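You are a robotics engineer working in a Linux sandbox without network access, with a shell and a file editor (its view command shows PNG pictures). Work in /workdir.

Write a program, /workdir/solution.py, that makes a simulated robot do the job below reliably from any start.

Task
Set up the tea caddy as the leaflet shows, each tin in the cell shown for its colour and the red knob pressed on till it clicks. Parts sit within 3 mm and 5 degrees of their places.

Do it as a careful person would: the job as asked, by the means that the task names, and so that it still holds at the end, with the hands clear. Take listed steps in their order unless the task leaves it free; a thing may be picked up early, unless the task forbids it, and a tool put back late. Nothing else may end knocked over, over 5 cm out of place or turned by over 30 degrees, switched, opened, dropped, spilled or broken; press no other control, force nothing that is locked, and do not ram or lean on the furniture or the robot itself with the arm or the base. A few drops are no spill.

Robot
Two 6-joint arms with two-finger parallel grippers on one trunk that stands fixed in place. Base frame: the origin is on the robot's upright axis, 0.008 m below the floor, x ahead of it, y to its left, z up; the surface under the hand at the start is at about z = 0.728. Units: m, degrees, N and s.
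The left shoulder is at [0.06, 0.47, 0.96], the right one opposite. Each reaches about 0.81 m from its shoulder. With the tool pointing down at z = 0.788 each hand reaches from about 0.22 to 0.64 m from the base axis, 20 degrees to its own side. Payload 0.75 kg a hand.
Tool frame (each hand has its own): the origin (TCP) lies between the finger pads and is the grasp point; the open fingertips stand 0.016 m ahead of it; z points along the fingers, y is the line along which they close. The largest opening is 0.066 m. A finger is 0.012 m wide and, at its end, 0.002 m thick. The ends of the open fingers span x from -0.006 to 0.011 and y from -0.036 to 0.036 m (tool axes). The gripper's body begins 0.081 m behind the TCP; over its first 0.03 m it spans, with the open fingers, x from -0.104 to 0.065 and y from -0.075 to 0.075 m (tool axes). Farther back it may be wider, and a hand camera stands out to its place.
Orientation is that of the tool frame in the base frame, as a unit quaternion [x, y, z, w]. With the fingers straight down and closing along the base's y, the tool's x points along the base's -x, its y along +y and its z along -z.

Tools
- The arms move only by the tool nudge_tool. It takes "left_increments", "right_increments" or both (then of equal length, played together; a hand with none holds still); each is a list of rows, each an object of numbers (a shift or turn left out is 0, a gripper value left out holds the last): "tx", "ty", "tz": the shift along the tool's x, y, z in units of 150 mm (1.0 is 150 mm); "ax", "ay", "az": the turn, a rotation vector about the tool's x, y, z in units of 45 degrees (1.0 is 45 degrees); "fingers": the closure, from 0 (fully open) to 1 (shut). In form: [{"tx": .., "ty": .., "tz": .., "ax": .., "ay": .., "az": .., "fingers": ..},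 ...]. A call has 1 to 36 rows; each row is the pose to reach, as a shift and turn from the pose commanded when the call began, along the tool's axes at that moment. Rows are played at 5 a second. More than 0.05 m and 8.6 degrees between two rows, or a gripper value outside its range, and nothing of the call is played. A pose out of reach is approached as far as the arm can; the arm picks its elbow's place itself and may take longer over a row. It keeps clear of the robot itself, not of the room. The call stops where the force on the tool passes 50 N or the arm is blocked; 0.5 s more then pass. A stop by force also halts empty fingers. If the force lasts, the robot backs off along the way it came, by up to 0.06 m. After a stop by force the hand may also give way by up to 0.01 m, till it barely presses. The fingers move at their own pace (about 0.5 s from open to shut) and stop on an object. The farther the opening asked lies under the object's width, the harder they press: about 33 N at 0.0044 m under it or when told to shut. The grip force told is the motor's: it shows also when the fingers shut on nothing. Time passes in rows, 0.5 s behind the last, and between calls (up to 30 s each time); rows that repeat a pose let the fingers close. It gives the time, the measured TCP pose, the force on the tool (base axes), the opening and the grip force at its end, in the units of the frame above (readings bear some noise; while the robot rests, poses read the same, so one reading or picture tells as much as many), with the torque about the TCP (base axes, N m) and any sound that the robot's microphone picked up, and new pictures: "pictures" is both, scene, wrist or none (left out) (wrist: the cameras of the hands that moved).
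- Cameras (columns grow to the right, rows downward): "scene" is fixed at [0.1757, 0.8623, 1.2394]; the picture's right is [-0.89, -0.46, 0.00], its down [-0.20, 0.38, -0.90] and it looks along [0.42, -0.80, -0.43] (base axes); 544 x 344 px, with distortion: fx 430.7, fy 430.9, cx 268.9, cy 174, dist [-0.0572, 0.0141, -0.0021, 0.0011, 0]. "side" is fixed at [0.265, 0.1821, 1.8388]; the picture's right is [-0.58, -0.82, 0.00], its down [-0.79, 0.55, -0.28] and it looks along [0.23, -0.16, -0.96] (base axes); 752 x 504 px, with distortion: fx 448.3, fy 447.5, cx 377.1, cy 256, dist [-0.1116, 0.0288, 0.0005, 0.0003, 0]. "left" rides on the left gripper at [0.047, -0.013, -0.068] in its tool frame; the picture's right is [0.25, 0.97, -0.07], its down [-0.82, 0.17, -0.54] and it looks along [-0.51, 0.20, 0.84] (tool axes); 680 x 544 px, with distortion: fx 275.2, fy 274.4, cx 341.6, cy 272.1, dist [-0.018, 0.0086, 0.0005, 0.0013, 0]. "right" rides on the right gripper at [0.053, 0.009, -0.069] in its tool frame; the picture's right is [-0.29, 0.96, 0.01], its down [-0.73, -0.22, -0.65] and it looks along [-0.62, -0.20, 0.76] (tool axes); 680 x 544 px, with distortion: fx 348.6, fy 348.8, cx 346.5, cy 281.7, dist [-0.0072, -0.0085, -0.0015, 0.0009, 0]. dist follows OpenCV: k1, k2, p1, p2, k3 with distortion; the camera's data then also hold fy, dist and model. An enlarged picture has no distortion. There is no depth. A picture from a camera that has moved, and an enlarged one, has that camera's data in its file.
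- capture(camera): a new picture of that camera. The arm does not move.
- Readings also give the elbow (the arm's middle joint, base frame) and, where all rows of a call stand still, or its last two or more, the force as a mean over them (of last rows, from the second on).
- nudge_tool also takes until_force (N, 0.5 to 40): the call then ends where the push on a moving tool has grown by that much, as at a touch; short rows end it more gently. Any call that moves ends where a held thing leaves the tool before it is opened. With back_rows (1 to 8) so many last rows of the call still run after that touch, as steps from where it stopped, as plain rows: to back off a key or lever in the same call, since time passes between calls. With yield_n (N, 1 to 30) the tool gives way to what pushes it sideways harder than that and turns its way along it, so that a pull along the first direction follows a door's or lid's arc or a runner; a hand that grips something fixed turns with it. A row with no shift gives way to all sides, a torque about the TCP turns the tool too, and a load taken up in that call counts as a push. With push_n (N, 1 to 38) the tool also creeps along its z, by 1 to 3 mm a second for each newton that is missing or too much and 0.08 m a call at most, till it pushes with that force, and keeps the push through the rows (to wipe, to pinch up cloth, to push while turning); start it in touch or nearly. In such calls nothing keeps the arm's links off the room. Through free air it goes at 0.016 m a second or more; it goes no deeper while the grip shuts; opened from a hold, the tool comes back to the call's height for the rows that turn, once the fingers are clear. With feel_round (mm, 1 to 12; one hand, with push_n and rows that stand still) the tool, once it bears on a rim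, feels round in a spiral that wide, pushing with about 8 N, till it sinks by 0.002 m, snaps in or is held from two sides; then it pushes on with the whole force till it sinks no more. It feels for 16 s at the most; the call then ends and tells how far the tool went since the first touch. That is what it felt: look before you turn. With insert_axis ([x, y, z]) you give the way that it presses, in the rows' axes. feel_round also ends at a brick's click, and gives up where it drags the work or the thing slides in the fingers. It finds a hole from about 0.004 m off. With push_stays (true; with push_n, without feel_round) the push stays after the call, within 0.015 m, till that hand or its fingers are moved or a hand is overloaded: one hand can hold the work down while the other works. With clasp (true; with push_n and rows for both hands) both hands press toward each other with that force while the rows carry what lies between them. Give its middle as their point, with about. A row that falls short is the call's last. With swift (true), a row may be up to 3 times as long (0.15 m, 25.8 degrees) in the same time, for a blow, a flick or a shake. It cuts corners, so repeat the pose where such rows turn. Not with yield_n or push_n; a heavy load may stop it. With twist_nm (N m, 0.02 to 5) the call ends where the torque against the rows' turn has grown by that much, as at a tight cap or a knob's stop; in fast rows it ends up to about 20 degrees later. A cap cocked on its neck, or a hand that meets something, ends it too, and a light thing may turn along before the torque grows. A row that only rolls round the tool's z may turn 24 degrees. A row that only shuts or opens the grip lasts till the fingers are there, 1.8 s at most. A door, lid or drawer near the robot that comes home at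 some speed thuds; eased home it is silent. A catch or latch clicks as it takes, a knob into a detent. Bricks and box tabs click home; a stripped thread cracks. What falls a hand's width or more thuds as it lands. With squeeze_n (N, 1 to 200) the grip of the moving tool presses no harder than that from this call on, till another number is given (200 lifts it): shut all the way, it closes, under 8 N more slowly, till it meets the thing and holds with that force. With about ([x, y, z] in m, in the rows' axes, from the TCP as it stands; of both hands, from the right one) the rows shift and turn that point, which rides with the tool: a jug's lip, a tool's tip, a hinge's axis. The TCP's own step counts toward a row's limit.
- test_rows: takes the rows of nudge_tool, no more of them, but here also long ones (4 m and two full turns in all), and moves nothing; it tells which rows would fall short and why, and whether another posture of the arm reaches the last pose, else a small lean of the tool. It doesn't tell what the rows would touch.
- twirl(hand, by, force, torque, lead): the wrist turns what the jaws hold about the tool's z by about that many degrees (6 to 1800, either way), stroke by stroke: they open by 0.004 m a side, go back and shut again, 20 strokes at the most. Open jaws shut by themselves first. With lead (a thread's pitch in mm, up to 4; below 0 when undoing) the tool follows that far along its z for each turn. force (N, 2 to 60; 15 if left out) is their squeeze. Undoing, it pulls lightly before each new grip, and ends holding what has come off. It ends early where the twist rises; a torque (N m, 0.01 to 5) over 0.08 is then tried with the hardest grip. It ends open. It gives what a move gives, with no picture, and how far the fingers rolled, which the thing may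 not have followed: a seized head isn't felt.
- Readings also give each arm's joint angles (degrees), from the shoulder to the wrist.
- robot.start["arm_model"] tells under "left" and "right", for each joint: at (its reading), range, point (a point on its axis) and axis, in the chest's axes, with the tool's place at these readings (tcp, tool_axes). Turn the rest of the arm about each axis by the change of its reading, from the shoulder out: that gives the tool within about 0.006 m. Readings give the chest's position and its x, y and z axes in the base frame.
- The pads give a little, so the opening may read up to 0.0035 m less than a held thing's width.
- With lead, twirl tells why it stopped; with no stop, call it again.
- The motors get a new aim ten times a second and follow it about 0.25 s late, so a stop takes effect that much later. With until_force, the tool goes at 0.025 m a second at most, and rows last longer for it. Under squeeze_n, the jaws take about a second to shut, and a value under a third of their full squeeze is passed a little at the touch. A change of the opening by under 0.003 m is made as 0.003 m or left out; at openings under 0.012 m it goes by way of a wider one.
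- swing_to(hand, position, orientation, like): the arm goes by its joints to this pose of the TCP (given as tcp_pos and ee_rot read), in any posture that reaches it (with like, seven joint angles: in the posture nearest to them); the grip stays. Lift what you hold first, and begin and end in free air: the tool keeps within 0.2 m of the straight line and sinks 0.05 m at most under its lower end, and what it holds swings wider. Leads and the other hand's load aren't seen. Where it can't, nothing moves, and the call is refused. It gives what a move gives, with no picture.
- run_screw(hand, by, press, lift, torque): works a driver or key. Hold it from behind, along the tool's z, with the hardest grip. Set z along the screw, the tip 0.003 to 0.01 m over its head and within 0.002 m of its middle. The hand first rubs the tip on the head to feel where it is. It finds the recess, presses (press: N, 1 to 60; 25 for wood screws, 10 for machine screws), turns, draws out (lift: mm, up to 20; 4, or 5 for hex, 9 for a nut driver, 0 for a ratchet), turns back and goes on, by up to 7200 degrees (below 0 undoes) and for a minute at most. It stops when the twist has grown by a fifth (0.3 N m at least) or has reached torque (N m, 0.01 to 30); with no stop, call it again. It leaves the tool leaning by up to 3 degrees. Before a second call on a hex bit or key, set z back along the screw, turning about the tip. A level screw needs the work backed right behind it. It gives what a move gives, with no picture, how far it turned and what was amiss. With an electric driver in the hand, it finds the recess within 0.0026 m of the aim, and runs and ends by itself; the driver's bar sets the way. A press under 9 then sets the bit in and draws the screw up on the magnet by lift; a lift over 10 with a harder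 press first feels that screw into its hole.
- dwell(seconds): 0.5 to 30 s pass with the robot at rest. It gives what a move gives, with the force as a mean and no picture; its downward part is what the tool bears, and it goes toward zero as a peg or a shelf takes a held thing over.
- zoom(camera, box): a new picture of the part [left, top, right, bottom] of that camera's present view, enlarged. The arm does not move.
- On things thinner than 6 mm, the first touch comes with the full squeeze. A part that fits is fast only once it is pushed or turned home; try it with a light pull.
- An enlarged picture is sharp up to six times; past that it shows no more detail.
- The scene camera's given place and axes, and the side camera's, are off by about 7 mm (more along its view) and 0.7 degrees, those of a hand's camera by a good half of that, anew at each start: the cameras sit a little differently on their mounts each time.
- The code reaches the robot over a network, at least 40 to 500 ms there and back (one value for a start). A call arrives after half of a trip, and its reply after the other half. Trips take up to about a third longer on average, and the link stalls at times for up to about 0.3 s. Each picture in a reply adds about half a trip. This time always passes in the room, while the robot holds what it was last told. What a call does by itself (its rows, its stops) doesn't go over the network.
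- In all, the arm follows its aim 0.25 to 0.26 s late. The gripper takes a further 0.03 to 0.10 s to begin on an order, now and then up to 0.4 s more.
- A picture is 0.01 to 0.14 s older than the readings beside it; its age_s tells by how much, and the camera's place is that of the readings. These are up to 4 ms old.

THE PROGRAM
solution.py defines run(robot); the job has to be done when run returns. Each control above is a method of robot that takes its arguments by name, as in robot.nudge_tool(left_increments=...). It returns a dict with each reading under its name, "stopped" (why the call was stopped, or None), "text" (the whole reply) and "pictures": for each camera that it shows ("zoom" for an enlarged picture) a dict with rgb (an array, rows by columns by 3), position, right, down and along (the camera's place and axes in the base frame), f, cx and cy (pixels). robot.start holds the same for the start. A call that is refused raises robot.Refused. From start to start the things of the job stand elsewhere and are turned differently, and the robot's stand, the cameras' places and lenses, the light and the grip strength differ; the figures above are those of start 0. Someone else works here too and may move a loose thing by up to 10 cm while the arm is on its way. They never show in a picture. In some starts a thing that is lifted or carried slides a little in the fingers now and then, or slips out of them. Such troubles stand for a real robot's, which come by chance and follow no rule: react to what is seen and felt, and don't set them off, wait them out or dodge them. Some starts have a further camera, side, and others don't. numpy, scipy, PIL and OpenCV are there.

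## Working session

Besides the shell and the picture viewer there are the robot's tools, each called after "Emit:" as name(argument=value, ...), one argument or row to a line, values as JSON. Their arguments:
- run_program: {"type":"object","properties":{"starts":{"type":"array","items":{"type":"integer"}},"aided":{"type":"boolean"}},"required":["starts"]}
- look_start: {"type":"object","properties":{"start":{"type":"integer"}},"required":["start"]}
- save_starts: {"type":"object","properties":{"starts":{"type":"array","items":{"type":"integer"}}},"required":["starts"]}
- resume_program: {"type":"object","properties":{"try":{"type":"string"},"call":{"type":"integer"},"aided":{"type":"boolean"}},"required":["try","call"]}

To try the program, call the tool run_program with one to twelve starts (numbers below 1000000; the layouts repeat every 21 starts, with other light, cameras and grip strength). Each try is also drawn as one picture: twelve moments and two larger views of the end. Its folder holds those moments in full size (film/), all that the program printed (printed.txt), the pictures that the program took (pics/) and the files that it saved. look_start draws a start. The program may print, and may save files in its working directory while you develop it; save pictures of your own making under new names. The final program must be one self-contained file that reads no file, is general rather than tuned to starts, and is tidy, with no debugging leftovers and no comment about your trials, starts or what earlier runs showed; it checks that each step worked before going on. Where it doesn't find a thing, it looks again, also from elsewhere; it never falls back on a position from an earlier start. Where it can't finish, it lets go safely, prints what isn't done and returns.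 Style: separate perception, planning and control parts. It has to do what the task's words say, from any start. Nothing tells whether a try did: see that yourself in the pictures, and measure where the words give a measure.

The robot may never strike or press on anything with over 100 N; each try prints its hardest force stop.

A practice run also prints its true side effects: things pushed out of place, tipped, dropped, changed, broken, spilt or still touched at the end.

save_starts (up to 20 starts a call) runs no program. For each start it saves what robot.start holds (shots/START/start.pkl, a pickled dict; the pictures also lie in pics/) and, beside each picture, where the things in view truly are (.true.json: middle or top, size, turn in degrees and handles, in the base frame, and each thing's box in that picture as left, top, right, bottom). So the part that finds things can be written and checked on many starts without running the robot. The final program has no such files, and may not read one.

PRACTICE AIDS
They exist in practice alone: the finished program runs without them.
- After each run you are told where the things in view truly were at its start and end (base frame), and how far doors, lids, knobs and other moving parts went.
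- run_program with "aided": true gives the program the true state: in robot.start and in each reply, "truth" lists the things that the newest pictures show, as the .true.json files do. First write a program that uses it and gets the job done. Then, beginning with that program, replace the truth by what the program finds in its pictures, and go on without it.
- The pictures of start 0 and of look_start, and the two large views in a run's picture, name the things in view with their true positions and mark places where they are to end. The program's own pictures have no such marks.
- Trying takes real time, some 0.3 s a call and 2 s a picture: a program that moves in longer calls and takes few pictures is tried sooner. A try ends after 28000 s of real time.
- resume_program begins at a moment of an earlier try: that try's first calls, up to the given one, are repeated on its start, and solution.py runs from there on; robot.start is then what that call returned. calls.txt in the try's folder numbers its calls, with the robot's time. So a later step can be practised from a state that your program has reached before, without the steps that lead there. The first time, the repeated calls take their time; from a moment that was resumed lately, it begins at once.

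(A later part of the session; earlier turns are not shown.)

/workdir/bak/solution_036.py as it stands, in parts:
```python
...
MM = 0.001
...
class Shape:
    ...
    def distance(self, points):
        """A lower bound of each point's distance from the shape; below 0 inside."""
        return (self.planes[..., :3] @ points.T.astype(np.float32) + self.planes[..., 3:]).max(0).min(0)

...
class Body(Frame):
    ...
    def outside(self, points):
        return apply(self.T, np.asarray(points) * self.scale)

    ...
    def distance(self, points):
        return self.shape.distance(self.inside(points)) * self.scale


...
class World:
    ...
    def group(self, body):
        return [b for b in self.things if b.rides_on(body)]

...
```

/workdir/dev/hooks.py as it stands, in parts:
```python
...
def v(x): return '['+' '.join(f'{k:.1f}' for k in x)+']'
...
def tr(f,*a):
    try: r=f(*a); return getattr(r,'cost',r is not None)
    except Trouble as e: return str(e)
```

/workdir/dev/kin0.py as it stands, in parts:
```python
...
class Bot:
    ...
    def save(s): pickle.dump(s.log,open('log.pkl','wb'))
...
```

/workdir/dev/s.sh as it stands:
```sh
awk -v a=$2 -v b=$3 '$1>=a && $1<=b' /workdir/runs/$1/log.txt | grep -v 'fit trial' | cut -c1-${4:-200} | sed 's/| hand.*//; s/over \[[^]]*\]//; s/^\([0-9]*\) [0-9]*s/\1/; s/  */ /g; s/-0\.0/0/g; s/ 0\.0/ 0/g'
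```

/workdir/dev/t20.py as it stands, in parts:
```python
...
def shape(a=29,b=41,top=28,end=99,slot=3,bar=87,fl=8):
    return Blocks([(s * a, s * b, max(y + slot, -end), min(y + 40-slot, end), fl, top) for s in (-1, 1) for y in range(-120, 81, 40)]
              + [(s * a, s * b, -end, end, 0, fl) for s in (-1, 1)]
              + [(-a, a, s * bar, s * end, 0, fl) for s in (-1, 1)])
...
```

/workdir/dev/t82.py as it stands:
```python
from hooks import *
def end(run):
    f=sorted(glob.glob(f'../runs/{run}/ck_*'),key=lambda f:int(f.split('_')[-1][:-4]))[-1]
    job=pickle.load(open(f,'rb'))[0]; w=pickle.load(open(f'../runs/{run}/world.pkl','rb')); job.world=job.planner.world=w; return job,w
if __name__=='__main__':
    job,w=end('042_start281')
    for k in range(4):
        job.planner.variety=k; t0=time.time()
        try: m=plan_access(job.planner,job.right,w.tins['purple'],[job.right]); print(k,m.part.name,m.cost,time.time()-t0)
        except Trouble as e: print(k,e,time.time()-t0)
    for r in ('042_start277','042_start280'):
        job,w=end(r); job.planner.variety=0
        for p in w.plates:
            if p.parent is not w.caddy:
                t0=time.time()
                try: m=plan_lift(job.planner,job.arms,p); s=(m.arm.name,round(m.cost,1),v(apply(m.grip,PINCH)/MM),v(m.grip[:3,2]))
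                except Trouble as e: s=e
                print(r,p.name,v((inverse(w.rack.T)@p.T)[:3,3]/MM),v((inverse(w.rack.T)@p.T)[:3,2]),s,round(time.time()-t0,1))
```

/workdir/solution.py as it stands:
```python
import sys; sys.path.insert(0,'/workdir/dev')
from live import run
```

Emit:
run_program(
  starts=[321,324,334,332,316,318,319,323,327,328],
  aided=true,
)

```text
start 321: the program ran to its end; ended at 1173 s after 606 calls; force stops 0; side effects: none; picture: runs/045_start321/film.png
truly, at the start (base frame, m): tea caddy middle [0.565, -0.02, 0.805], turned -99.0 degrees; short divider middle [0.404, 0.379, 0.759], turned -117.0 degrees; short divider middle [0.439, 0.362, 0.759], turned -117.0 degrees; short divider middle [0.473, 0.344, 0.759], turned -117.0 degrees; long divider middle [0.508, 0.327, 0.759], turned -117.0 degrees; tea menu card middle [0.542, 0.31, 0.793], turned -117.0 degrees; assam tea tin middle [0.347, -0.175, 0.771], turned -133.0 degrees; green tea tin middle [0.63, -0.3, 0.771], turned -49.0 degrees; chamomile tea tin middle [0.712, -0.195, 0.771], turned -31.0 degrees; mint tea tin middle [0.525, -0.331, 0.771], turned -112.0 degrees; rooibos tea tin middle [0.649, -0.236, 0.771], turned -80.0 degrees; berry tea tin middle [0.613, -0.376, 0.771], turned -86.0 degrees; jasmine tea tin middle [0.454, -0.314, 0.771], turned -98.0 degrees; chai tea tin middle [0.724, -0.335, 0.771], turned -79.0 degrees; caddy handle middle [0.432, 0.038, 0.753], turned -7.0 degrees; handle knob middle [0.398, -0.194, 0.74], turned -94.0 degrees
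truly, at the end (base frame, m): tea caddy middle [0.288, 0.019, 0.805], turned -91.0 degrees; short divider middle [0.282, -0.044, 0.759], turned 179.0 degrees; short divider middle [0.283, 0.019, 0.759], turned 179.0 degrees; short divider middle [0.284, 0.082, 0.759], turned 179.0 degrees; long divider middle [0.282, 0.019, 0.759], turned -91.0 degrees; tea menu card middle [0.356, 0.018, 0.814], turned -91.0 degrees; assam tea tin middle [0.443, -0.436, 0.771], turned -178.0 degrees; green tea tin middle [0.63, -0.3, 0.771], turned -49.0 degrees; chamomile tea tin middle [0.712, -0.195, 0.771], turned -31.0 degrees; mint tea tin middle [0.525, -0.331, 0.771], turned -112.0 degrees; rooibos tea tin middle [0.649, -0.236, 0.771], turned -80.0 degrees; berry tea tin middle [0.613, -0.376, 0.771], turned -86.0 degrees; jasmine tea tin middle [0.454, -0.314, 0.771], turned -98.0 degrees; chai tea tin middle [0.724, -0.335, 0.771], turned -79.0 degrees; caddy handle middle [0.282, 0.016, 0.859], turned -1.0 degrees; handle knob middle [0.284, 0.173, 0.859], turned -1.0 degrees
104 DROP play<follow<carry<bring_caddy<pr| 164 TEST shor. travel<hover<fetch<slot_in| 298 TEST long. travel<hover<fetch<slot_in| 318  long divider has swivelled in the fingers. track_held<pass_on<plan_plate<sl| 334 no free way for the left hand. travel<look_from<retire<travel<h| 334 no free way for the left hand. travel<look_from<retire<travel<h| 423 TEST rod. travel<hover<fetch<thread_rod| DONE 602 JUDGE n=8 worst rod 1.4

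start 324: the program ran to its end; ended at 786 s after 504 calls; force stops 0; side effects: none; picture: runs/045_start324/film.png
truly, at the start (base frame, m): tea caddy middle [0.579, -0.058, 0.797], turned -88.0 degrees; short divider middle [0.513, 0.28, 0.746], turned -74.0 degrees; short divider middle [0.553, 0.292, 0.746], turned -74.0 degrees; short divider middle [0.594, 0.303, 0.746], turned -74.0 degrees; long divider middle [0.634, 0.315, 0.746], turned -74.0 degrees; tea menu card middle [0.675, 0.327, 0.783], turned -74.0 degrees; assam tea tin middle [0.403, -0.461, 0.759], turned -131.0 degrees; green tea tin middle [0.664, -0.379, 0.759], turned -148.0 degrees; chamomile tea tin middle [0.36, -0.304, 0.759], turned -60.0 degrees; mint tea tin middle [0.569, -0.261, 0.759], turned -103.0 degrees; rooibos tea tin middle [0.444, -0.201, 0.759], turned -94.0 degrees; berry tea tin middle [0.487, -0.465, 0.759], turned -81.0 degrees; jasmine tea tin middle [0.72, -0.225, 0.759], turned -110.0 degrees; chai tea tin middle [0.52, -0.361, 0.759], turned -109.0 degrees; caddy handle middle [0.418, 0.016, 0.739], turned -168.0 degrees; handle knob middle [0.434, -0.285, 0.725], turned -94.0 degrees
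truly, at the end (base frame, m): tea caddy middle [0.276, 0.023, 0.797], turned -90.0 degrees; short divider middle [0.27, -0.045, 0.746], turned -1.0 degrees; short divider middle [0.27, 0.023, 0.746], turned 0.0 degrees; short divider middle [0.27, 0.092, 0.746], turned 179.0 degrees; long divider middle [0.27, 0.024, 0.746], turned 90.0 degrees; tea menu card middle [0.35, 0.023, 0.806], turned -90.0 degrees; assam tea tin middle [0.403, -0.461, 0.759], turned -131.0 degrees; green tea tin middle [0.664, -0.379, 0.759], turned -148.0 degrees; chamomile tea tin middle [0.36, -0.304, 0.759], turned -60.0 degrees; mint tea tin middle [0.569, -0.261, 0.759], turned -103.0 degrees; rooibos tea tin middle [0.444, -0.201, 0.759], turned -94.0 degrees; berry tea tin middle [0.487, -0.465, 0.759], turned -81.0 degrees; jasmine tea tin middle [0.72, -0.225, 0.759], turned -110.0 degrees; chai tea tin middle [0.52, -0.361, 0.759], turned -109.0 degrees; caddy handle middle [0.27, 0.019, 0.855], turned 179.0 degrees; handle knob middle [0.271, 0.191, 0.855], turned -1.0 degrees
90 TEST shor. travel<hover<fetch<slot_in| 235 TEST long. travel<hover<fetch<slot_in| 332 TEST rod. travel<hover<fetch<thread_rod| DONE 500 JUDGE n=8 worst rod 1.7

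start 334: the program ran to its end; ended at 706 s after 411 calls; force stops 0; side effects: none; picture: runs/045_start334/film.png
truly, at the start (base frame, m): tea caddy middle [0.572, -0.029, 0.796], turned -95.0 degrees; short divider middle [0.417, 0.301, 0.75], turned -114.0 degrees; short divider middle [0.455, 0.298, 0.75], turned -114.0 degrees; short divider middle [0.49, 0.282, 0.75], turned -114.0 degrees; long divider middle [0.524, 0.267, 0.75], turned -114.0 degrees; tea menu card middle [0.558, 0.252, 0.783], turned -114.0 degrees; assam tea tin middle [0.744, -0.302, 0.762], turned -92.0 degrees; green tea tin middle [0.571, -0.458, 0.762], turned -139.0 degrees; chamomile tea tin middle [0.643, -0.437, 0.762], turned -32.0 degrees; mint tea tin middle [0.398, -0.338, 0.762], turned -95.0 degrees; rooibos tea tin middle [0.687, -0.161, 0.762], turned -73.0 degrees; berry tea tin middle [0.62, -0.247, 0.762], turned -38.0 degrees; jasmine tea tin middle [0.296, -0.3, 0.762], turned -113.0 degrees; chai tea tin middle [0.532, -0.336, 0.762], turned -114.0 degrees; caddy handle middle [0.415, -0.02, 0.744], turned -172.0 degrees; handle knob middle [0.466, -0.291, 0.732], turned -81.0 degrees
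truly, at the end (base frame, m): tea caddy middle [0.278, 0.026, 0.796], turned -89.0 degrees; short divider middle [0.274, -0.036, 0.75], turned -179.0 degrees; short divider middle [0.273, 0.025, 0.75], turned -179.0 degrees; short divider middle [0.272, 0.087, 0.75], turned 1.0 degrees; long divider middle [0.363, 0.082, 0.724], turned -88.0 degrees; tea menu card middle [0.556, 0.253, 0.783], turned -114.0 degrees; assam tea tin middle [0.744, -0.302, 0.762], turned -92.0 degrees; green tea tin middle [0.571, -0.458, 0.762], turned -139.0 degrees; chamomile tea tin middle [0.643, -0.437, 0.762], turned -32.0 degrees; mint tea tin middle [0.398, -0.338, 0.762], turned -95.0 degrees; rooibos tea tin middle [0.687, -0.161, 0.762], turned -73.0 degrees; berry tea tin middle [0.62, -0.247, 0.762], turned -38.0 degrees; jasmine tea tin middle [0.296, -0.3, 0.762], turned -113.0 degrees; chai tea tin middle [0.532, -0.336, 0.762], turned -114.0 degrees; caddy handle middle [0.418, -0.02, 0.744], turned 7.0 degrees; handle knob middle [0.466, -0.291, 0.732], turned -81.0 degrees
91 TEST shor. travel<hover<fetch<slot_in| 237 TEST long. travel<hover<fetch<slot_in| 244 no grip for the long divider. plan_lift<pass_on<plan_plate<slo| 251 no grip for the long divider. plan_lift<pass_on<plan_plate<slo| 274 no grip for the long divider. plan_lift<free_plate<prepare| 296 no grip for the long divider. plan_lift<free_plate<prepare| 317 no grip for the long divider. plan_lift<free_plate<prepare| 339 no grip for the long divider. plan_lift<free_plate<prepare| 360 no grip for the long divider. plan_lift<free_plate<prepare| 383 no grip for the long divider. plan_lift<free_plate<prepare| 405 no grip for the long divider. plan_lift<free_plate<prepare| GAVE UP JUDGE n=4 worst short divider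 1.1

start 332: the program ran to its end; ended at 840 s after 539 calls; force stops 0; side effects: none; picture: runs/045_start332/film.png
truly, at the start (base frame, m): tea caddy middle [0.582, -0.119, 0.805], turned -118.0 degrees; short divider middle [0.437, 0.273, 0.757], turned -95.0 degrees; short divider middle [0.476, 0.27, 0.757], turned -95.0 degrees; short divider middle [0.515, 0.267, 0.757], turned -95.0 degrees; long divider middle [0.554, 0.264, 0.757], turned -95.0 degrees; tea menu card middle [0.594, 0.261, 0.792], turned -95.0 degrees; assam tea tin middle [0.595, -0.309, 0.77], turned -99.0 degrees; green tea tin middle [0.712, -0.264, 0.77], turned -77.0 degrees; chamomile tea tin middle [0.615, -0.503, 0.77], turned -54.0 degrees; mint tea tin middle [0.337, -0.354, 0.77], turned -122.0 degrees; rooibos tea tin middle [0.374, -0.521, 0.77], turned -76.0 degrees; berry tea tin middle [0.48, -0.386, 0.77], turned -64.0 degrees; jasmine tea tin middle [0.671, -0.424, 0.77], turned -81.0 degrees; chai tea tin middle [0.565, -0.394, 0.77], turned -105.0 degrees; caddy handle middle [0.422, 0.0, 0.745], turned 153.0 degrees; handle knob middle [0.306, -0.22, 0.738], turned -117.0 degrees
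truly, at the end (base frame, m): tea caddy middle [0.293, 0.043, 0.805], turned -90.0 degrees; short divider middle [0.287, -0.021, 0.757], turned 0.0 degrees; short divider middle [0.287, 0.043, 0.757], turned 0.0 degrees; short divider middle [0.288, 0.107, 0.757], turned 180.0 degrees; tea menu card middle [0.363, 0.042, 0.814], turned -90.0 degrees; assam tea tin middle [0.595, -0.309, 0.77], turned -99.0 degrees; green tea tin middle [0.712, -0.264, 0.77], turned -77.0 degrees; chamomile tea tin middle [0.615, -0.503, 0.77], turned -54.0 degrees; mint tea tin middle [0.337, -0.354, 0.77], turned -122.0 degrees; rooibos tea tin middle [0.374, -0.521, 0.77], turned -76.0 degrees; berry tea tin middle [0.48, -0.386, 0.77], turned -64.0 degrees; jasmine tea tin middle [0.671, -0.424, 0.77], turned -81.0 degrees; chai tea tin middle [0.565, -0.394, 0.77], turned -105.0 degrees; caddy handle middle [0.286, 0.039, 0.86], turned 180.0 degrees; handle knob middle [0.287, 0.2, 0.86], turned 180.0 degrees; divider rack middle [0.512, 0.268, 0.742], turned -95.0 degrees
91 TEST shor. travel<hover<fetch<slot_in| 234 TEST long. travel<hover<fetch<slot_in| 357 DROP play<follow<travel<hover<fetch<t| DONE 535 JUDGE n=8 worst knob 1.8

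start 316: the program ran to its end; ended at 939 s after 620 calls; force stops 0; side effects: none; picture: runs/045_start316/film.png
truly, at the start (base frame, m): tea caddy middle [0.593, 0.037, 0.805], turned -91.0 degrees; short divider middle [0.523, 0.42, 0.754], turned -117.0 degrees; short divider middle [0.561, 0.4, 0.754], turned -117.0 degrees; short divider middle [0.599, 0.381, 0.754], turned -117.0 degrees; long divider middle [0.637, 0.362, 0.754], turned -117.0 degrees; tea menu card middle [0.674, 0.342, 0.791], turned -117.0 degrees; assam tea tin middle [0.357, -0.154, 0.767], turned -141.0 degrees; green tea tin middle [0.743, -0.331, 0.767], turned -86.0 degrees; chamomile tea tin middle [0.618, -0.352, 0.767], turned -73.0 degrees; mint tea tin middle [0.415, -0.393, 0.767], turned -149.0 degrees; rooibos tea tin middle [0.672, -0.25, 0.767], turned -117.0 degrees; berry tea tin middle [0.578, -0.204, 0.767], turned -79.0 degrees; jasmine tea tin middle [0.587, -0.277, 0.767], turned -167.0 degrees; chai tea tin middle [0.717, -0.165, 0.767], turned -96.0 degrees; caddy handle middle [0.435, 0.049, 0.747], turned 11.0 degrees; handle knob middle [0.492, -0.157, 0.733], turned -127.0 degrees
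truly, at the end (base frame, m): tea caddy middle [0.281, 0.019, 0.805], turned -91.0 degrees; short divider middle [0.274, -0.05, 0.754], turned -1.0 degrees; short divider middle [0.275, 0.019, 0.754], turned 179.0 degrees; short divider middle [0.276, 0.088, 0.754], turned -1.0 degrees; long divider middle [0.275, 0.019, 0.754], turned -91.0 degrees; tea menu card middle [0.355, 0.016, 0.815], turned -91.0 degrees; assam tea tin middle [0.396, -0.221, 0.767], turned -156.0 degrees; green tea tin middle [0.743, -0.331, 0.767], turned -86.0 degrees; chamomile tea tin middle [0.618, -0.352, 0.767], turned -73.0 degrees; mint tea tin middle [0.415, -0.393, 0.767], turned -149.0 degrees; rooibos tea tin middle [0.672, -0.25, 0.767], turned -117.0 degrees; berry tea tin middle [0.578, -0.204, 0.767], turned -79.0 degrees; jasmine tea tin middle [0.587, -0.277, 0.767], turned -167.0 degrees; chai tea tin middle [0.717, -0.165, 0.767], turned -96.0 degrees; caddy handle middle [0.274, 0.015, 0.864], turned 179.0 degrees; handle knob middle [0.277, 0.188, 0.864], turned 179.0 degrees
120 TEST shor. travel<hover<fetch<slot_in| 289 TEST long. travel<hover<fetch<slot_in| 433 TEST rod. travel<hover<fetch<thread_rod| DONE 616 JUDGE n=8 worst knob 4.0

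start 318: the program ran to its end; ended at 859 s after 570 calls; force stops 0; side effects: none; picture: runs/045_start318/film.png
truly, at the start (base frame, m): tea caddy middle [0.598, 0.059, 0.79], turned -105.0 degrees; short divider middle [0.495, 0.379, 0.745], turned -82.0 degrees; short divider middle [0.533, 0.378, 0.745], turned -82.0 degrees; short divider middle [0.568, 0.4, 0.745], turned -82.0 degrees; long divider middle [0.607, 0.388, 0.745], turned -82.0 degrees; tea menu card middle [0.644, 0.393, 0.778], turned -82.0 degrees; assam tea tin middle [0.612, -0.118, 0.757], turned -117.0 degrees; green tea tin middle [0.391, -0.284, 0.757], turned -118.0 degrees; chamomile tea tin middle [0.484, -0.338, 0.757], turned -111.0 degrees; mint tea tin middle [0.523, -0.252, 0.757], turned -150.0 degrees; rooibos tea tin middle [0.471, -0.094, 0.757], turned -99.0 degrees; berry tea tin middle [0.613, -0.269, 0.757], turned -126.0 degrees; jasmine tea tin middle [0.637, -0.378, 0.757], turned -136.0 degrees; chai tea tin middle [0.344, -0.161, 0.757], turned -119.0 degrees; caddy handle middle [0.463, 0.111, 0.739], turned -7.0 degrees; handle knob middle [0.434, -0.161, 0.727], turned -106.0 degrees
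truly, at the end (base frame, m): tea caddy middle [0.299, 0.029, 0.79], turned -90.0 degrees; short divider middle [0.294, -0.032, 0.745], turned 180.0 degrees; short divider middle [0.294, 0.029, 0.745], turned 0.0 degrees; short divider middle [0.294, 0.09, 0.745], turned 180.0 degrees; long divider middle [0.294, 0.029, 0.745], turned 90.0 degrees; tea menu card middle [0.365, 0.029, 0.799], turned -90.0 degrees; assam tea tin middle [0.612, -0.118, 0.757], turned -117.0 degrees; green tea tin middle [0.391, -0.284, 0.757], turned -118.0 degrees; chamomile tea tin middle [0.484, -0.338, 0.757], turned -111.0 degrees; mint tea tin middle [0.523, -0.252, 0.757], turned -150.0 degrees; rooibos tea tin middle [0.471, -0.094, 0.757], turned -99.0 degrees; berry tea tin middle [0.613, -0.269, 0.757], turned -126.0 degrees; jasmine tea tin middle [0.637, -0.378, 0.757], turned -136.0 degrees; chai tea tin middle [0.442, -0.46, 0.757], turned -163.0 degrees; caddy handle middle [0.293, 0.025, 0.842], turned -180.0 degrees; handle knob middle [0.293, 0.178, 0.842], turned 0.0 degrees
113 TEST shor. travel<hover<fetch<slot_in| 277 TEST long. travel<hover<fetch<slot_in| 384 TEST rod. travel<hover<fetch<thread_rod| DONE 566 JUDGE n=8 worst knob 1.3

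start 319: the program ran to its end; ended at 775 s after 437 calls; force stops 0; side effects: none; picture: runs/045_start319/film.png
truly, at the start (base frame, m): tea caddy middle [0.621, 0.12, 0.812], turned -84.0 degrees; short divider middle [0.428, 0.393, 0.761], turned -72.0 degrees; short divider middle [0.467, 0.406, 0.761], turned -72.0 degrees; short divider middle [0.507, 0.419, 0.761], turned -72.0 degrees; long divider middle [0.547, 0.432, 0.761], turned -72.0 degrees; tea menu card middle [0.587, 0.445, 0.799], turned -72.0 degrees; assam tea tin middle [0.576, -0.214, 0.774], turned -131.0 degrees; green tea tin middle [0.718, -0.124, 0.774], turned -73.0 degrees; chamomile tea tin middle [0.652, -0.342, 0.774], turned -43.0 degrees; mint tea tin middle [0.612, -0.104, 0.774], turned -100.0 degrees; rooibos tea tin middle [0.672, -0.252, 0.774], turned -87.0 degrees; berry tea tin middle [0.494, -0.327, 0.774], turned -74.0 degrees; jasmine tea tin middle [0.423, -0.168, 0.774], turned -101.0 degrees; chai tea tin middle [0.751, -0.238, 0.774], turned -110.0 degrees; caddy handle middle [0.478, 0.102, 0.755], turned -1.0 degrees; handle knob middle [0.366, 0.022, 0.741], turned -112.0 degrees
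truly, at the end (base frame, m): tea caddy middle [0.304, 0.016, 0.812], turned -91.0 degrees; short divider middle [0.297, -0.052, 0.761], turned -1.0 degrees; short divider middle [0.297, 0.016, 0.761], turned -1.0 degrees; short divider middle [0.299, 0.084, 0.761], turned -1.0 degrees; long divider middle [0.441, 0.17, 0.735], turned -86.0 degrees; tea menu card middle [0.586, 0.444, 0.799], turned -73.0 degrees; assam tea tin middle [0.576, -0.214, 0.774], turned -131.0 degrees; green tea tin middle [0.718, -0.124, 0.774], turned -73.0 degrees; chamomile tea tin middle [0.652, -0.342, 0.774], turned -43.0 degrees; mint tea tin middle [0.612, -0.104, 0.774], turned -100.0 degrees; rooibos tea tin middle [0.672, -0.252, 0.774], turned -87.0 degrees; berry tea tin middle [0.494, -0.327, 0.774], turned -74.0 degrees; jasmine tea tin middle [0.439, -0.202, 0.774], turned -116.0 degrees; chai tea tin middle [0.751, -0.238, 0.774], turned -110.0 degrees; caddy handle middle [0.481, 0.101, 0.755], turned -1.0 degrees; handle knob middle [0.319, 0.247, 0.741], turned -105.0 degrees
141 TEST shor. travel<hover<fetch<slot_in| 148 no grip for the short divider. plan_lift<pass_on<plan_plate<slo| 155 no grip for the short divider. plan_lift<pass_on<plan_plate<slo| 354 TEST long. travel<hover<fetch<slot_in| 361 no grip for the long divider. plan_lift<pass_on<plan_plate<slo| 368 no grip for the long divider. plan_lift<pass_on<plan_plate<slo| 377 no grip for the long divider. plan_lift<pass_on<plan_plate<slo| 386 no grip for the long divider. plan_lift<pass_on<plan_plate<slo| 395 no grip for the long divider. plan_lift<pass_on<plan_plate<slo| 404 no grip for the long divider. plan_lift<pass_on<plan_plate<slo| 413 no grip for the long divider. plan_lift<pass_on<plan_plate<slo| 422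 no grip for the long divider. plan_lift<pass_on<plan_plate<slo| 431 no grip for the long divider. plan_lift<pass_on<plan_plate<slo| GAVE UP JUDGE n=4 worst short divider 0.7

start 323: the program ran to its end; ended at 1032 s after 573 calls; force stops 0; side effects: none; picture: runs/045_start323/film.png
truly, at the start (base frame, m): tea caddy middle [0.622, 0.097, 0.792], turned -103.0 degrees; short divider middle [0.49, 0.427, 0.742], turned -106.0 degrees; short divider middle [0.53, 0.42, 0.742], turned -106.0 degrees; short divider middle [0.57, 0.409, 0.742], turned -106.0 degrees; long divider middle [0.609, 0.397, 0.742], turned -106.0 degrees; tea menu card middle [0.648, 0.386, 0.779], turned -106.0 degrees; assam tea tin middle [0.635, -0.176, 0.755], turned -114.0 degrees; green tea tin middle [0.561, -0.371, 0.755], turned -126.0 degrees; chamomile tea tin middle [0.431, -0.365, 0.755], turned -81.0 degrees; mint tea tin middle [0.433, -0.249, 0.755], turned -101.0 degrees; rooibos tea tin middle [0.725, -0.152, 0.755], turned -72.0 degrees; berry tea tin middle [0.737, -0.247, 0.755], turned -76.0 degrees; jasmine tea tin middle [0.549, -0.249, 0.755], turned -123.0 degrees; chai tea tin middle [0.624, -0.247, 0.755], turned -89.0 degrees; caddy handle middle [0.468, 0.136, 0.736], turned 177.0 degrees; handle knob middle [0.57, -0.154, 0.722], turned -85.0 degrees
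truly, at the end (base frame, m): tea caddy middle [0.305, 0.021, 0.792], turned -90.0 degrees; short divider middle [0.298, -0.046, 0.742], turned 180.0 degrees; short divider middle [0.299, 0.021, 0.742], turned 180.0 degrees; short divider middle [0.299, 0.088, 0.742], turned 180.0 degrees; long divider middle [0.298, 0.02, 0.742], turned 90.0 degrees; tea menu card middle [0.377, 0.021, 0.801], turned -90.0 degrees; assam tea tin middle [0.636, -0.176, 0.755], turned -114.0 degrees; green tea tin middle [0.561, -0.371, 0.755], turned -126.0 degrees; chamomile tea tin middle [0.431, -0.365, 0.755], turned -81.0 degrees; mint tea tin middle [0.433, -0.249, 0.755], turned -101.0 degrees; rooibos tea tin middle [0.725, -0.152, 0.755], turned -72.0 degrees; berry tea tin middle [0.737, -0.247, 0.755], turned -76.0 degrees; jasmine tea tin middle [0.549, -0.249, 0.755], turned -123.0 degrees; chai tea tin middle [0.625, -0.247, 0.755], turned -89.0 degrees; caddy handle middle [0.298, 0.018, 0.849], turned 180.0 degrees; handle knob middle [0.299, 0.184, 0.849], turned 180.0 degrees
100 TEST shor. travel<hover<fetch<slot_in| 250 TEST long. travel<hover<fetch<slot_in| 390 TEST rod. travel<hover<fetch<thread_rod| DONE 569 JUDGE n=8 worst long divider 1.0

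start 327: the program ran to its end; ended at 1275 s after 636 calls; force stops 0; side effects: none; picture: runs/045_start327/film.png
truly, at the start (base frame, m): tea caddy middle [0.597, -0.041, 0.808], turned -93.0 degrees; short divider middle [0.448, 0.277, 0.756], turned -79.0 degrees; short divider middle [0.49, 0.285, 0.756], turned -79.0 degrees; short divider middle [0.532, 0.293, 0.756], turned -79.0 degrees; long divider middle [0.574, 0.3, 0.756], turned -79.0 degrees; tea menu card middle [0.616, 0.308, 0.794], turned -79.0 degrees; assam tea tin middle [0.501, -0.354, 0.77], turned -121.0 degrees; green tea tin middle [0.492, -0.47, 0.77], turned -83.0 degrees; chamomile tea tin middle [0.487, -0.268, 0.77], turned -84.0 degrees; mint tea tin middle [0.698, -0.383, 0.77], turned -106.0 degrees; rooibos tea tin middle [0.299, -0.291, 0.77], turned -77.0 degrees; berry tea tin middle [0.627, -0.272, 0.77], turned -113.0 degrees; jasmine tea tin middle [0.408, -0.341, 0.77], turned -135.0 degrees; chai tea tin middle [0.738, -0.315, 0.77], turned -96.0 degrees; caddy handle middle [0.418, 0.001, 0.75], turned 171.0 degrees; handle knob middle [0.428, -0.228, 0.736], turned -87.0 degrees
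truly, at the end (base frame, m): tea caddy middle [0.284, 0.022, 0.808], turned -91.0 degrees; short divider middle [0.277, -0.047, 0.756], turned 179.0 degrees; short divider middle [0.278, 0.022, 0.756], turned -1.0 degrees; short divider middle [0.279, 0.092, 0.756], turned -1.0 degrees; long divider middle [0.278, 0.023, 0.756], turned -91.0 degrees; tea menu card middle [0.359, 0.021, 0.818], turned -91.0 degrees; assam tea tin middle [0.501, -0.354, 0.77], turned -121.0 degrees; green tea tin middle [0.492, -0.47, 0.77], turned -83.0 degrees; chamomile tea tin middle [0.487, -0.268, 0.77], turned -84.0 degrees; mint tea tin middle [0.698, -0.383, 0.77], turned -106.0 degrees; rooibos tea tin middle [0.299, -0.291, 0.77], turned -77.0 degrees; berry tea tin middle [0.627, -0.272, 0.77], turned -113.0 degrees; jasmine tea tin middle [0.408, -0.341, 0.77], turned -135.0 degrees; chai tea tin middle [0.738, -0.315, 0.77], turned -96.0 degrees; caddy handle middle [0.277, 0.018, 0.868], turned 179.0 degrees; handle knob middle [0.281, 0.192, 0.868], turned 179.0 degrees
98 TEST shor. travel<hover<fetch<slot_in| 288 TEST long. travel<hover<fetch<slot_in| 375  rack unseen. size_up<reach_for<pick<fetch<slo| 386  rack unseen. size_up<reach_for<pick<fetch<slo| 449 TEST rod. travel<hover<fetch<thread_rod| DONE 632 JUDGE n=8 worst knob 0.7

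start 328: the program ran to its end; ended at 998 s after 570 calls; force stops 0; side effects: none; picture: runs/045_start328/film.png
truly, at the start (base frame, m): tea caddy middle [0.592, -0.04, 0.789], turned -114.0 degrees; short divider middle [0.475, 0.318, 0.74], turned -104.0 degrees; short divider middle [0.514, 0.308, 0.74], turned -104.0 degrees; short divider middle [0.553, 0.299, 0.74], turned -104.0 degrees; long divider middle [0.592, 0.289, 0.741], turned -104.0 degrees; tea menu card middle [0.631, 0.279, 0.776], turned -104.0 degrees; assam tea tin middle [0.536, -0.468, 0.753], turned -118.0 degrees; green tea tin middle [0.704, -0.195, 0.753], turned -100.0 degrees; chamomile tea tin middle [0.422, -0.284, 0.753], turned -85.0 degrees; mint tea tin middle [0.55, -0.226, 0.753], turned -114.0 degrees; rooibos tea tin middle [0.558, -0.339, 0.753], turned -112.0 degrees; berry tea tin middle [0.434, -0.419, 0.753], turned -119.0 degrees; jasmine tea tin middle [0.714, -0.419, 0.753], turned -143.0 degrees; chai tea tin middle [0.67, -0.3, 0.753], turned -115.0 degrees; caddy handle middle [0.45, 0.025, 0.734], turned 167.0 degrees; handle knob middle [0.467, -0.25, 0.721], turned -71.0 degrees
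truly, at the end (base frame, m): tea caddy middle [0.292, 0.025, 0.789], turned -91.0 degrees; short divider middle [0.285, -0.039, 0.74], turned -1.0 degrees; short divider middle [0.286, 0.026, 0.74], turned -1.0 degrees; short divider middle [0.287, 0.091, 0.74], turned 179.0 degrees; long divider middle [0.286, 0.026, 0.741], turned 89.0 degrees; tea menu card middle [0.362, 0.024, 0.798], turned -91.0 degrees; assam tea tin middle [0.536, -0.468, 0.753], turned -118.0 degrees; green tea tin middle [0.704, -0.195, 0.753], turned -100.0 degrees; chamomile tea tin middle [0.422, -0.284, 0.753], turned -85.0 degrees; mint tea tin middle [0.55, -0.226, 0.753], turned -114.0 degrees; rooibos tea tin middle [0.558, -0.339, 0.753], turned -112.0 degrees; berry tea tin middle [0.434, -0.419, 0.753], turned -119.0 degrees; jasmine tea tin middle [0.714, -0.419, 0.753], turned -143.0 degrees; chai tea tin middle [0.67, -0.3, 0.753], turned -115.0 degrees; caddy handle middle [0.285, 0.022, 0.845], turned -1.0 degrees; handle knob middle [0.288, 0.185, 0.845], turned 179.0 degrees
88 TEST shor. move_by<withdraw<travel<pass_on<| 239 TEST long. travel<hover<fetch<slot_in| 370 TEST rod. travel<hover<fetch<thread_rod| DONE 566 JUDGE n=8 worst rod 1.1
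```

```bash
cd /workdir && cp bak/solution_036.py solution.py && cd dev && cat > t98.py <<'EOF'
from t82 import *
for r in ('045_start334','045_start319'):
    job,w=end(r); P=job.planner; P.variety=0
    p=w.long
    print(r,v(p.middle/MM),[(b.name,round(b.distance(p.outside(p.shape.skin)).min()/MM)) for b in w.known if b is not p and b.distance(p.outside(p.shape.skin)).min()<.06])
    for bs in ([w.caddy],[w.rack],[w.rod],[w.rod,w.rest],[w.rod,w.caddy]):
        g=[x for b in bs for x in w.group(b)]
        for x in g: x.lost=True
        t0=time.time(); print([b.name for b in bs],tr(plan_lift,P,job.arms,p),round(time.time()-t0,1))
        for x in g: x.lost=False
EOF
python3 t98.py; cd ..; python3 - <<'EOF'
from PIL import Image
a=[Image.open(f'/workdir/runs/045_start{s}/film.png').crop((0,600,1280,1000)) for s in (334,319)]
im=Image.new('RGB',(1280,800)); im.paste(a[0],(0,0)); im.paste(a[1],(0,400)); im.save('/workdir/v/a.png')
EOF
bash dev/s.sh 045_start327 372 400 160 | grep -E "gone|found|PRINT"; bash dev/s.sh 045_start321 316 340 160 | grep -vE "settle|WATCH"
```

```text
045_start334 [365.7 76.0 723.5] [('caddy', 1), ('short divider', 11), ('short divider', 9), ('short divider', 8), ('rod', 18), ("rod's rest", 1)]
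['caddy'] no grip for the long divider 0.2
['rack'] no grip for the long divider 0.3
['rod'] no grip for the long divider 0.3
['rod', "rod's rest"] no grip for the long divider 0.3
['rod', 'caddy'] no grip for the long divider 0.2
045_start319 [438.2 174.1 733.7] [('caddy', 34), ('rack', 38), ('short divider', 58), ('short divider', 52), ('rod', 10), ("rod's rest", -3)]
['caddy'] no grip for the long divider 0.3
['rack'] no grip for the long divider 0.3
['rod'] 7.280800145659478 0.4
['rod', "rod's rest"] 6.444488676348776 0.4
['rod', 'caddy'] 7.280800145659478 0.3
372 rackgone 384 250 0.39 [2.1 0.6 0.2 0 0 0.9]
375 rackgone 345 248 0.32 [2.6 0.2 -0.1 0 0 0.4]
375 gone ['rack'] of 1
375 PRINT 375 Trouble: the rack isn't where it was expected. size_up<reach_for<pick<fetch<slo
384 rackgone 936 719 0.68 [1.3 -0.3 2.4 0 0 0.5]
384 gone [] of 3
386 rackgone 355 257 0.31 [-1.5 0.2 -1.2 0 0 -0.1]
386 gone ['rack'] of 1
386 PRINT 386 Trouble: the rack isn't where it was expected. size_up<reach_for<pick<fetch<slo
395 rackgone 921 701 0.56 [-0.2 0.4 -1.6 0.2 -0.1 0.1]
395 gone [] of 2
317 . travel l 55 [486.2 12.9 932.4] w 41.4 F [0.1 0.7 1.8]
318 PRINT 318 Trouble: the long divider has swivelled in the fingers. track_held<pass_on<plan_plate<sl
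318 RECOVER long divider
318 SLOT_IN long divider
321 . travel l 96 [414.9 37.2 988.2] w 41.4 F [0.1 -0.8 0.7]
323 . travel r 17 [434.9 -28.9 1053.9] w 24.3 F [-4.0 -4.7 -1.3]
330 TAKE right long divider
331 . grip r 2 [452.9 -17.9 1013.3] w 3.6 F [-0.1 0.1 0.7]
331 LET_GO left
332 . grip l 2 [414.8 36.8 987.5] w 61.2 F [0.4 0.6 0.3]
334 . move_by l 7 [375.2 51.2 975.0] w 61.2 F [2.2 -2.6 -2.5]
334 PRINT 334 Trouble: no free way for the left hand. travel<look_from<retire<travel<h
334 RECOVER long divider
334 SLOT_IN long divider
334 PRINT 334 Trouble: no free way for the left hand. travel<look_from<retire<travel<h
334 RECOVER long divider
335 . travel r 19 [344.1 -329.6 1051.1] w 3.6 F [2.7 0.4 0.8]
335 SLOT_IN long divider
336 . travel l 32 [342.1 330.3 1052.5] w 61.2 F [-0.5 -0.5 -2.0]
337 . travel r 16 [284.6 4.2 939.5] w 3.6 F [-1.9 -4.1 -1.4]
338 . travel l 19 [387.6 101.1 867.4] w 66.0 F [-4.7 2.6 0.1]
```

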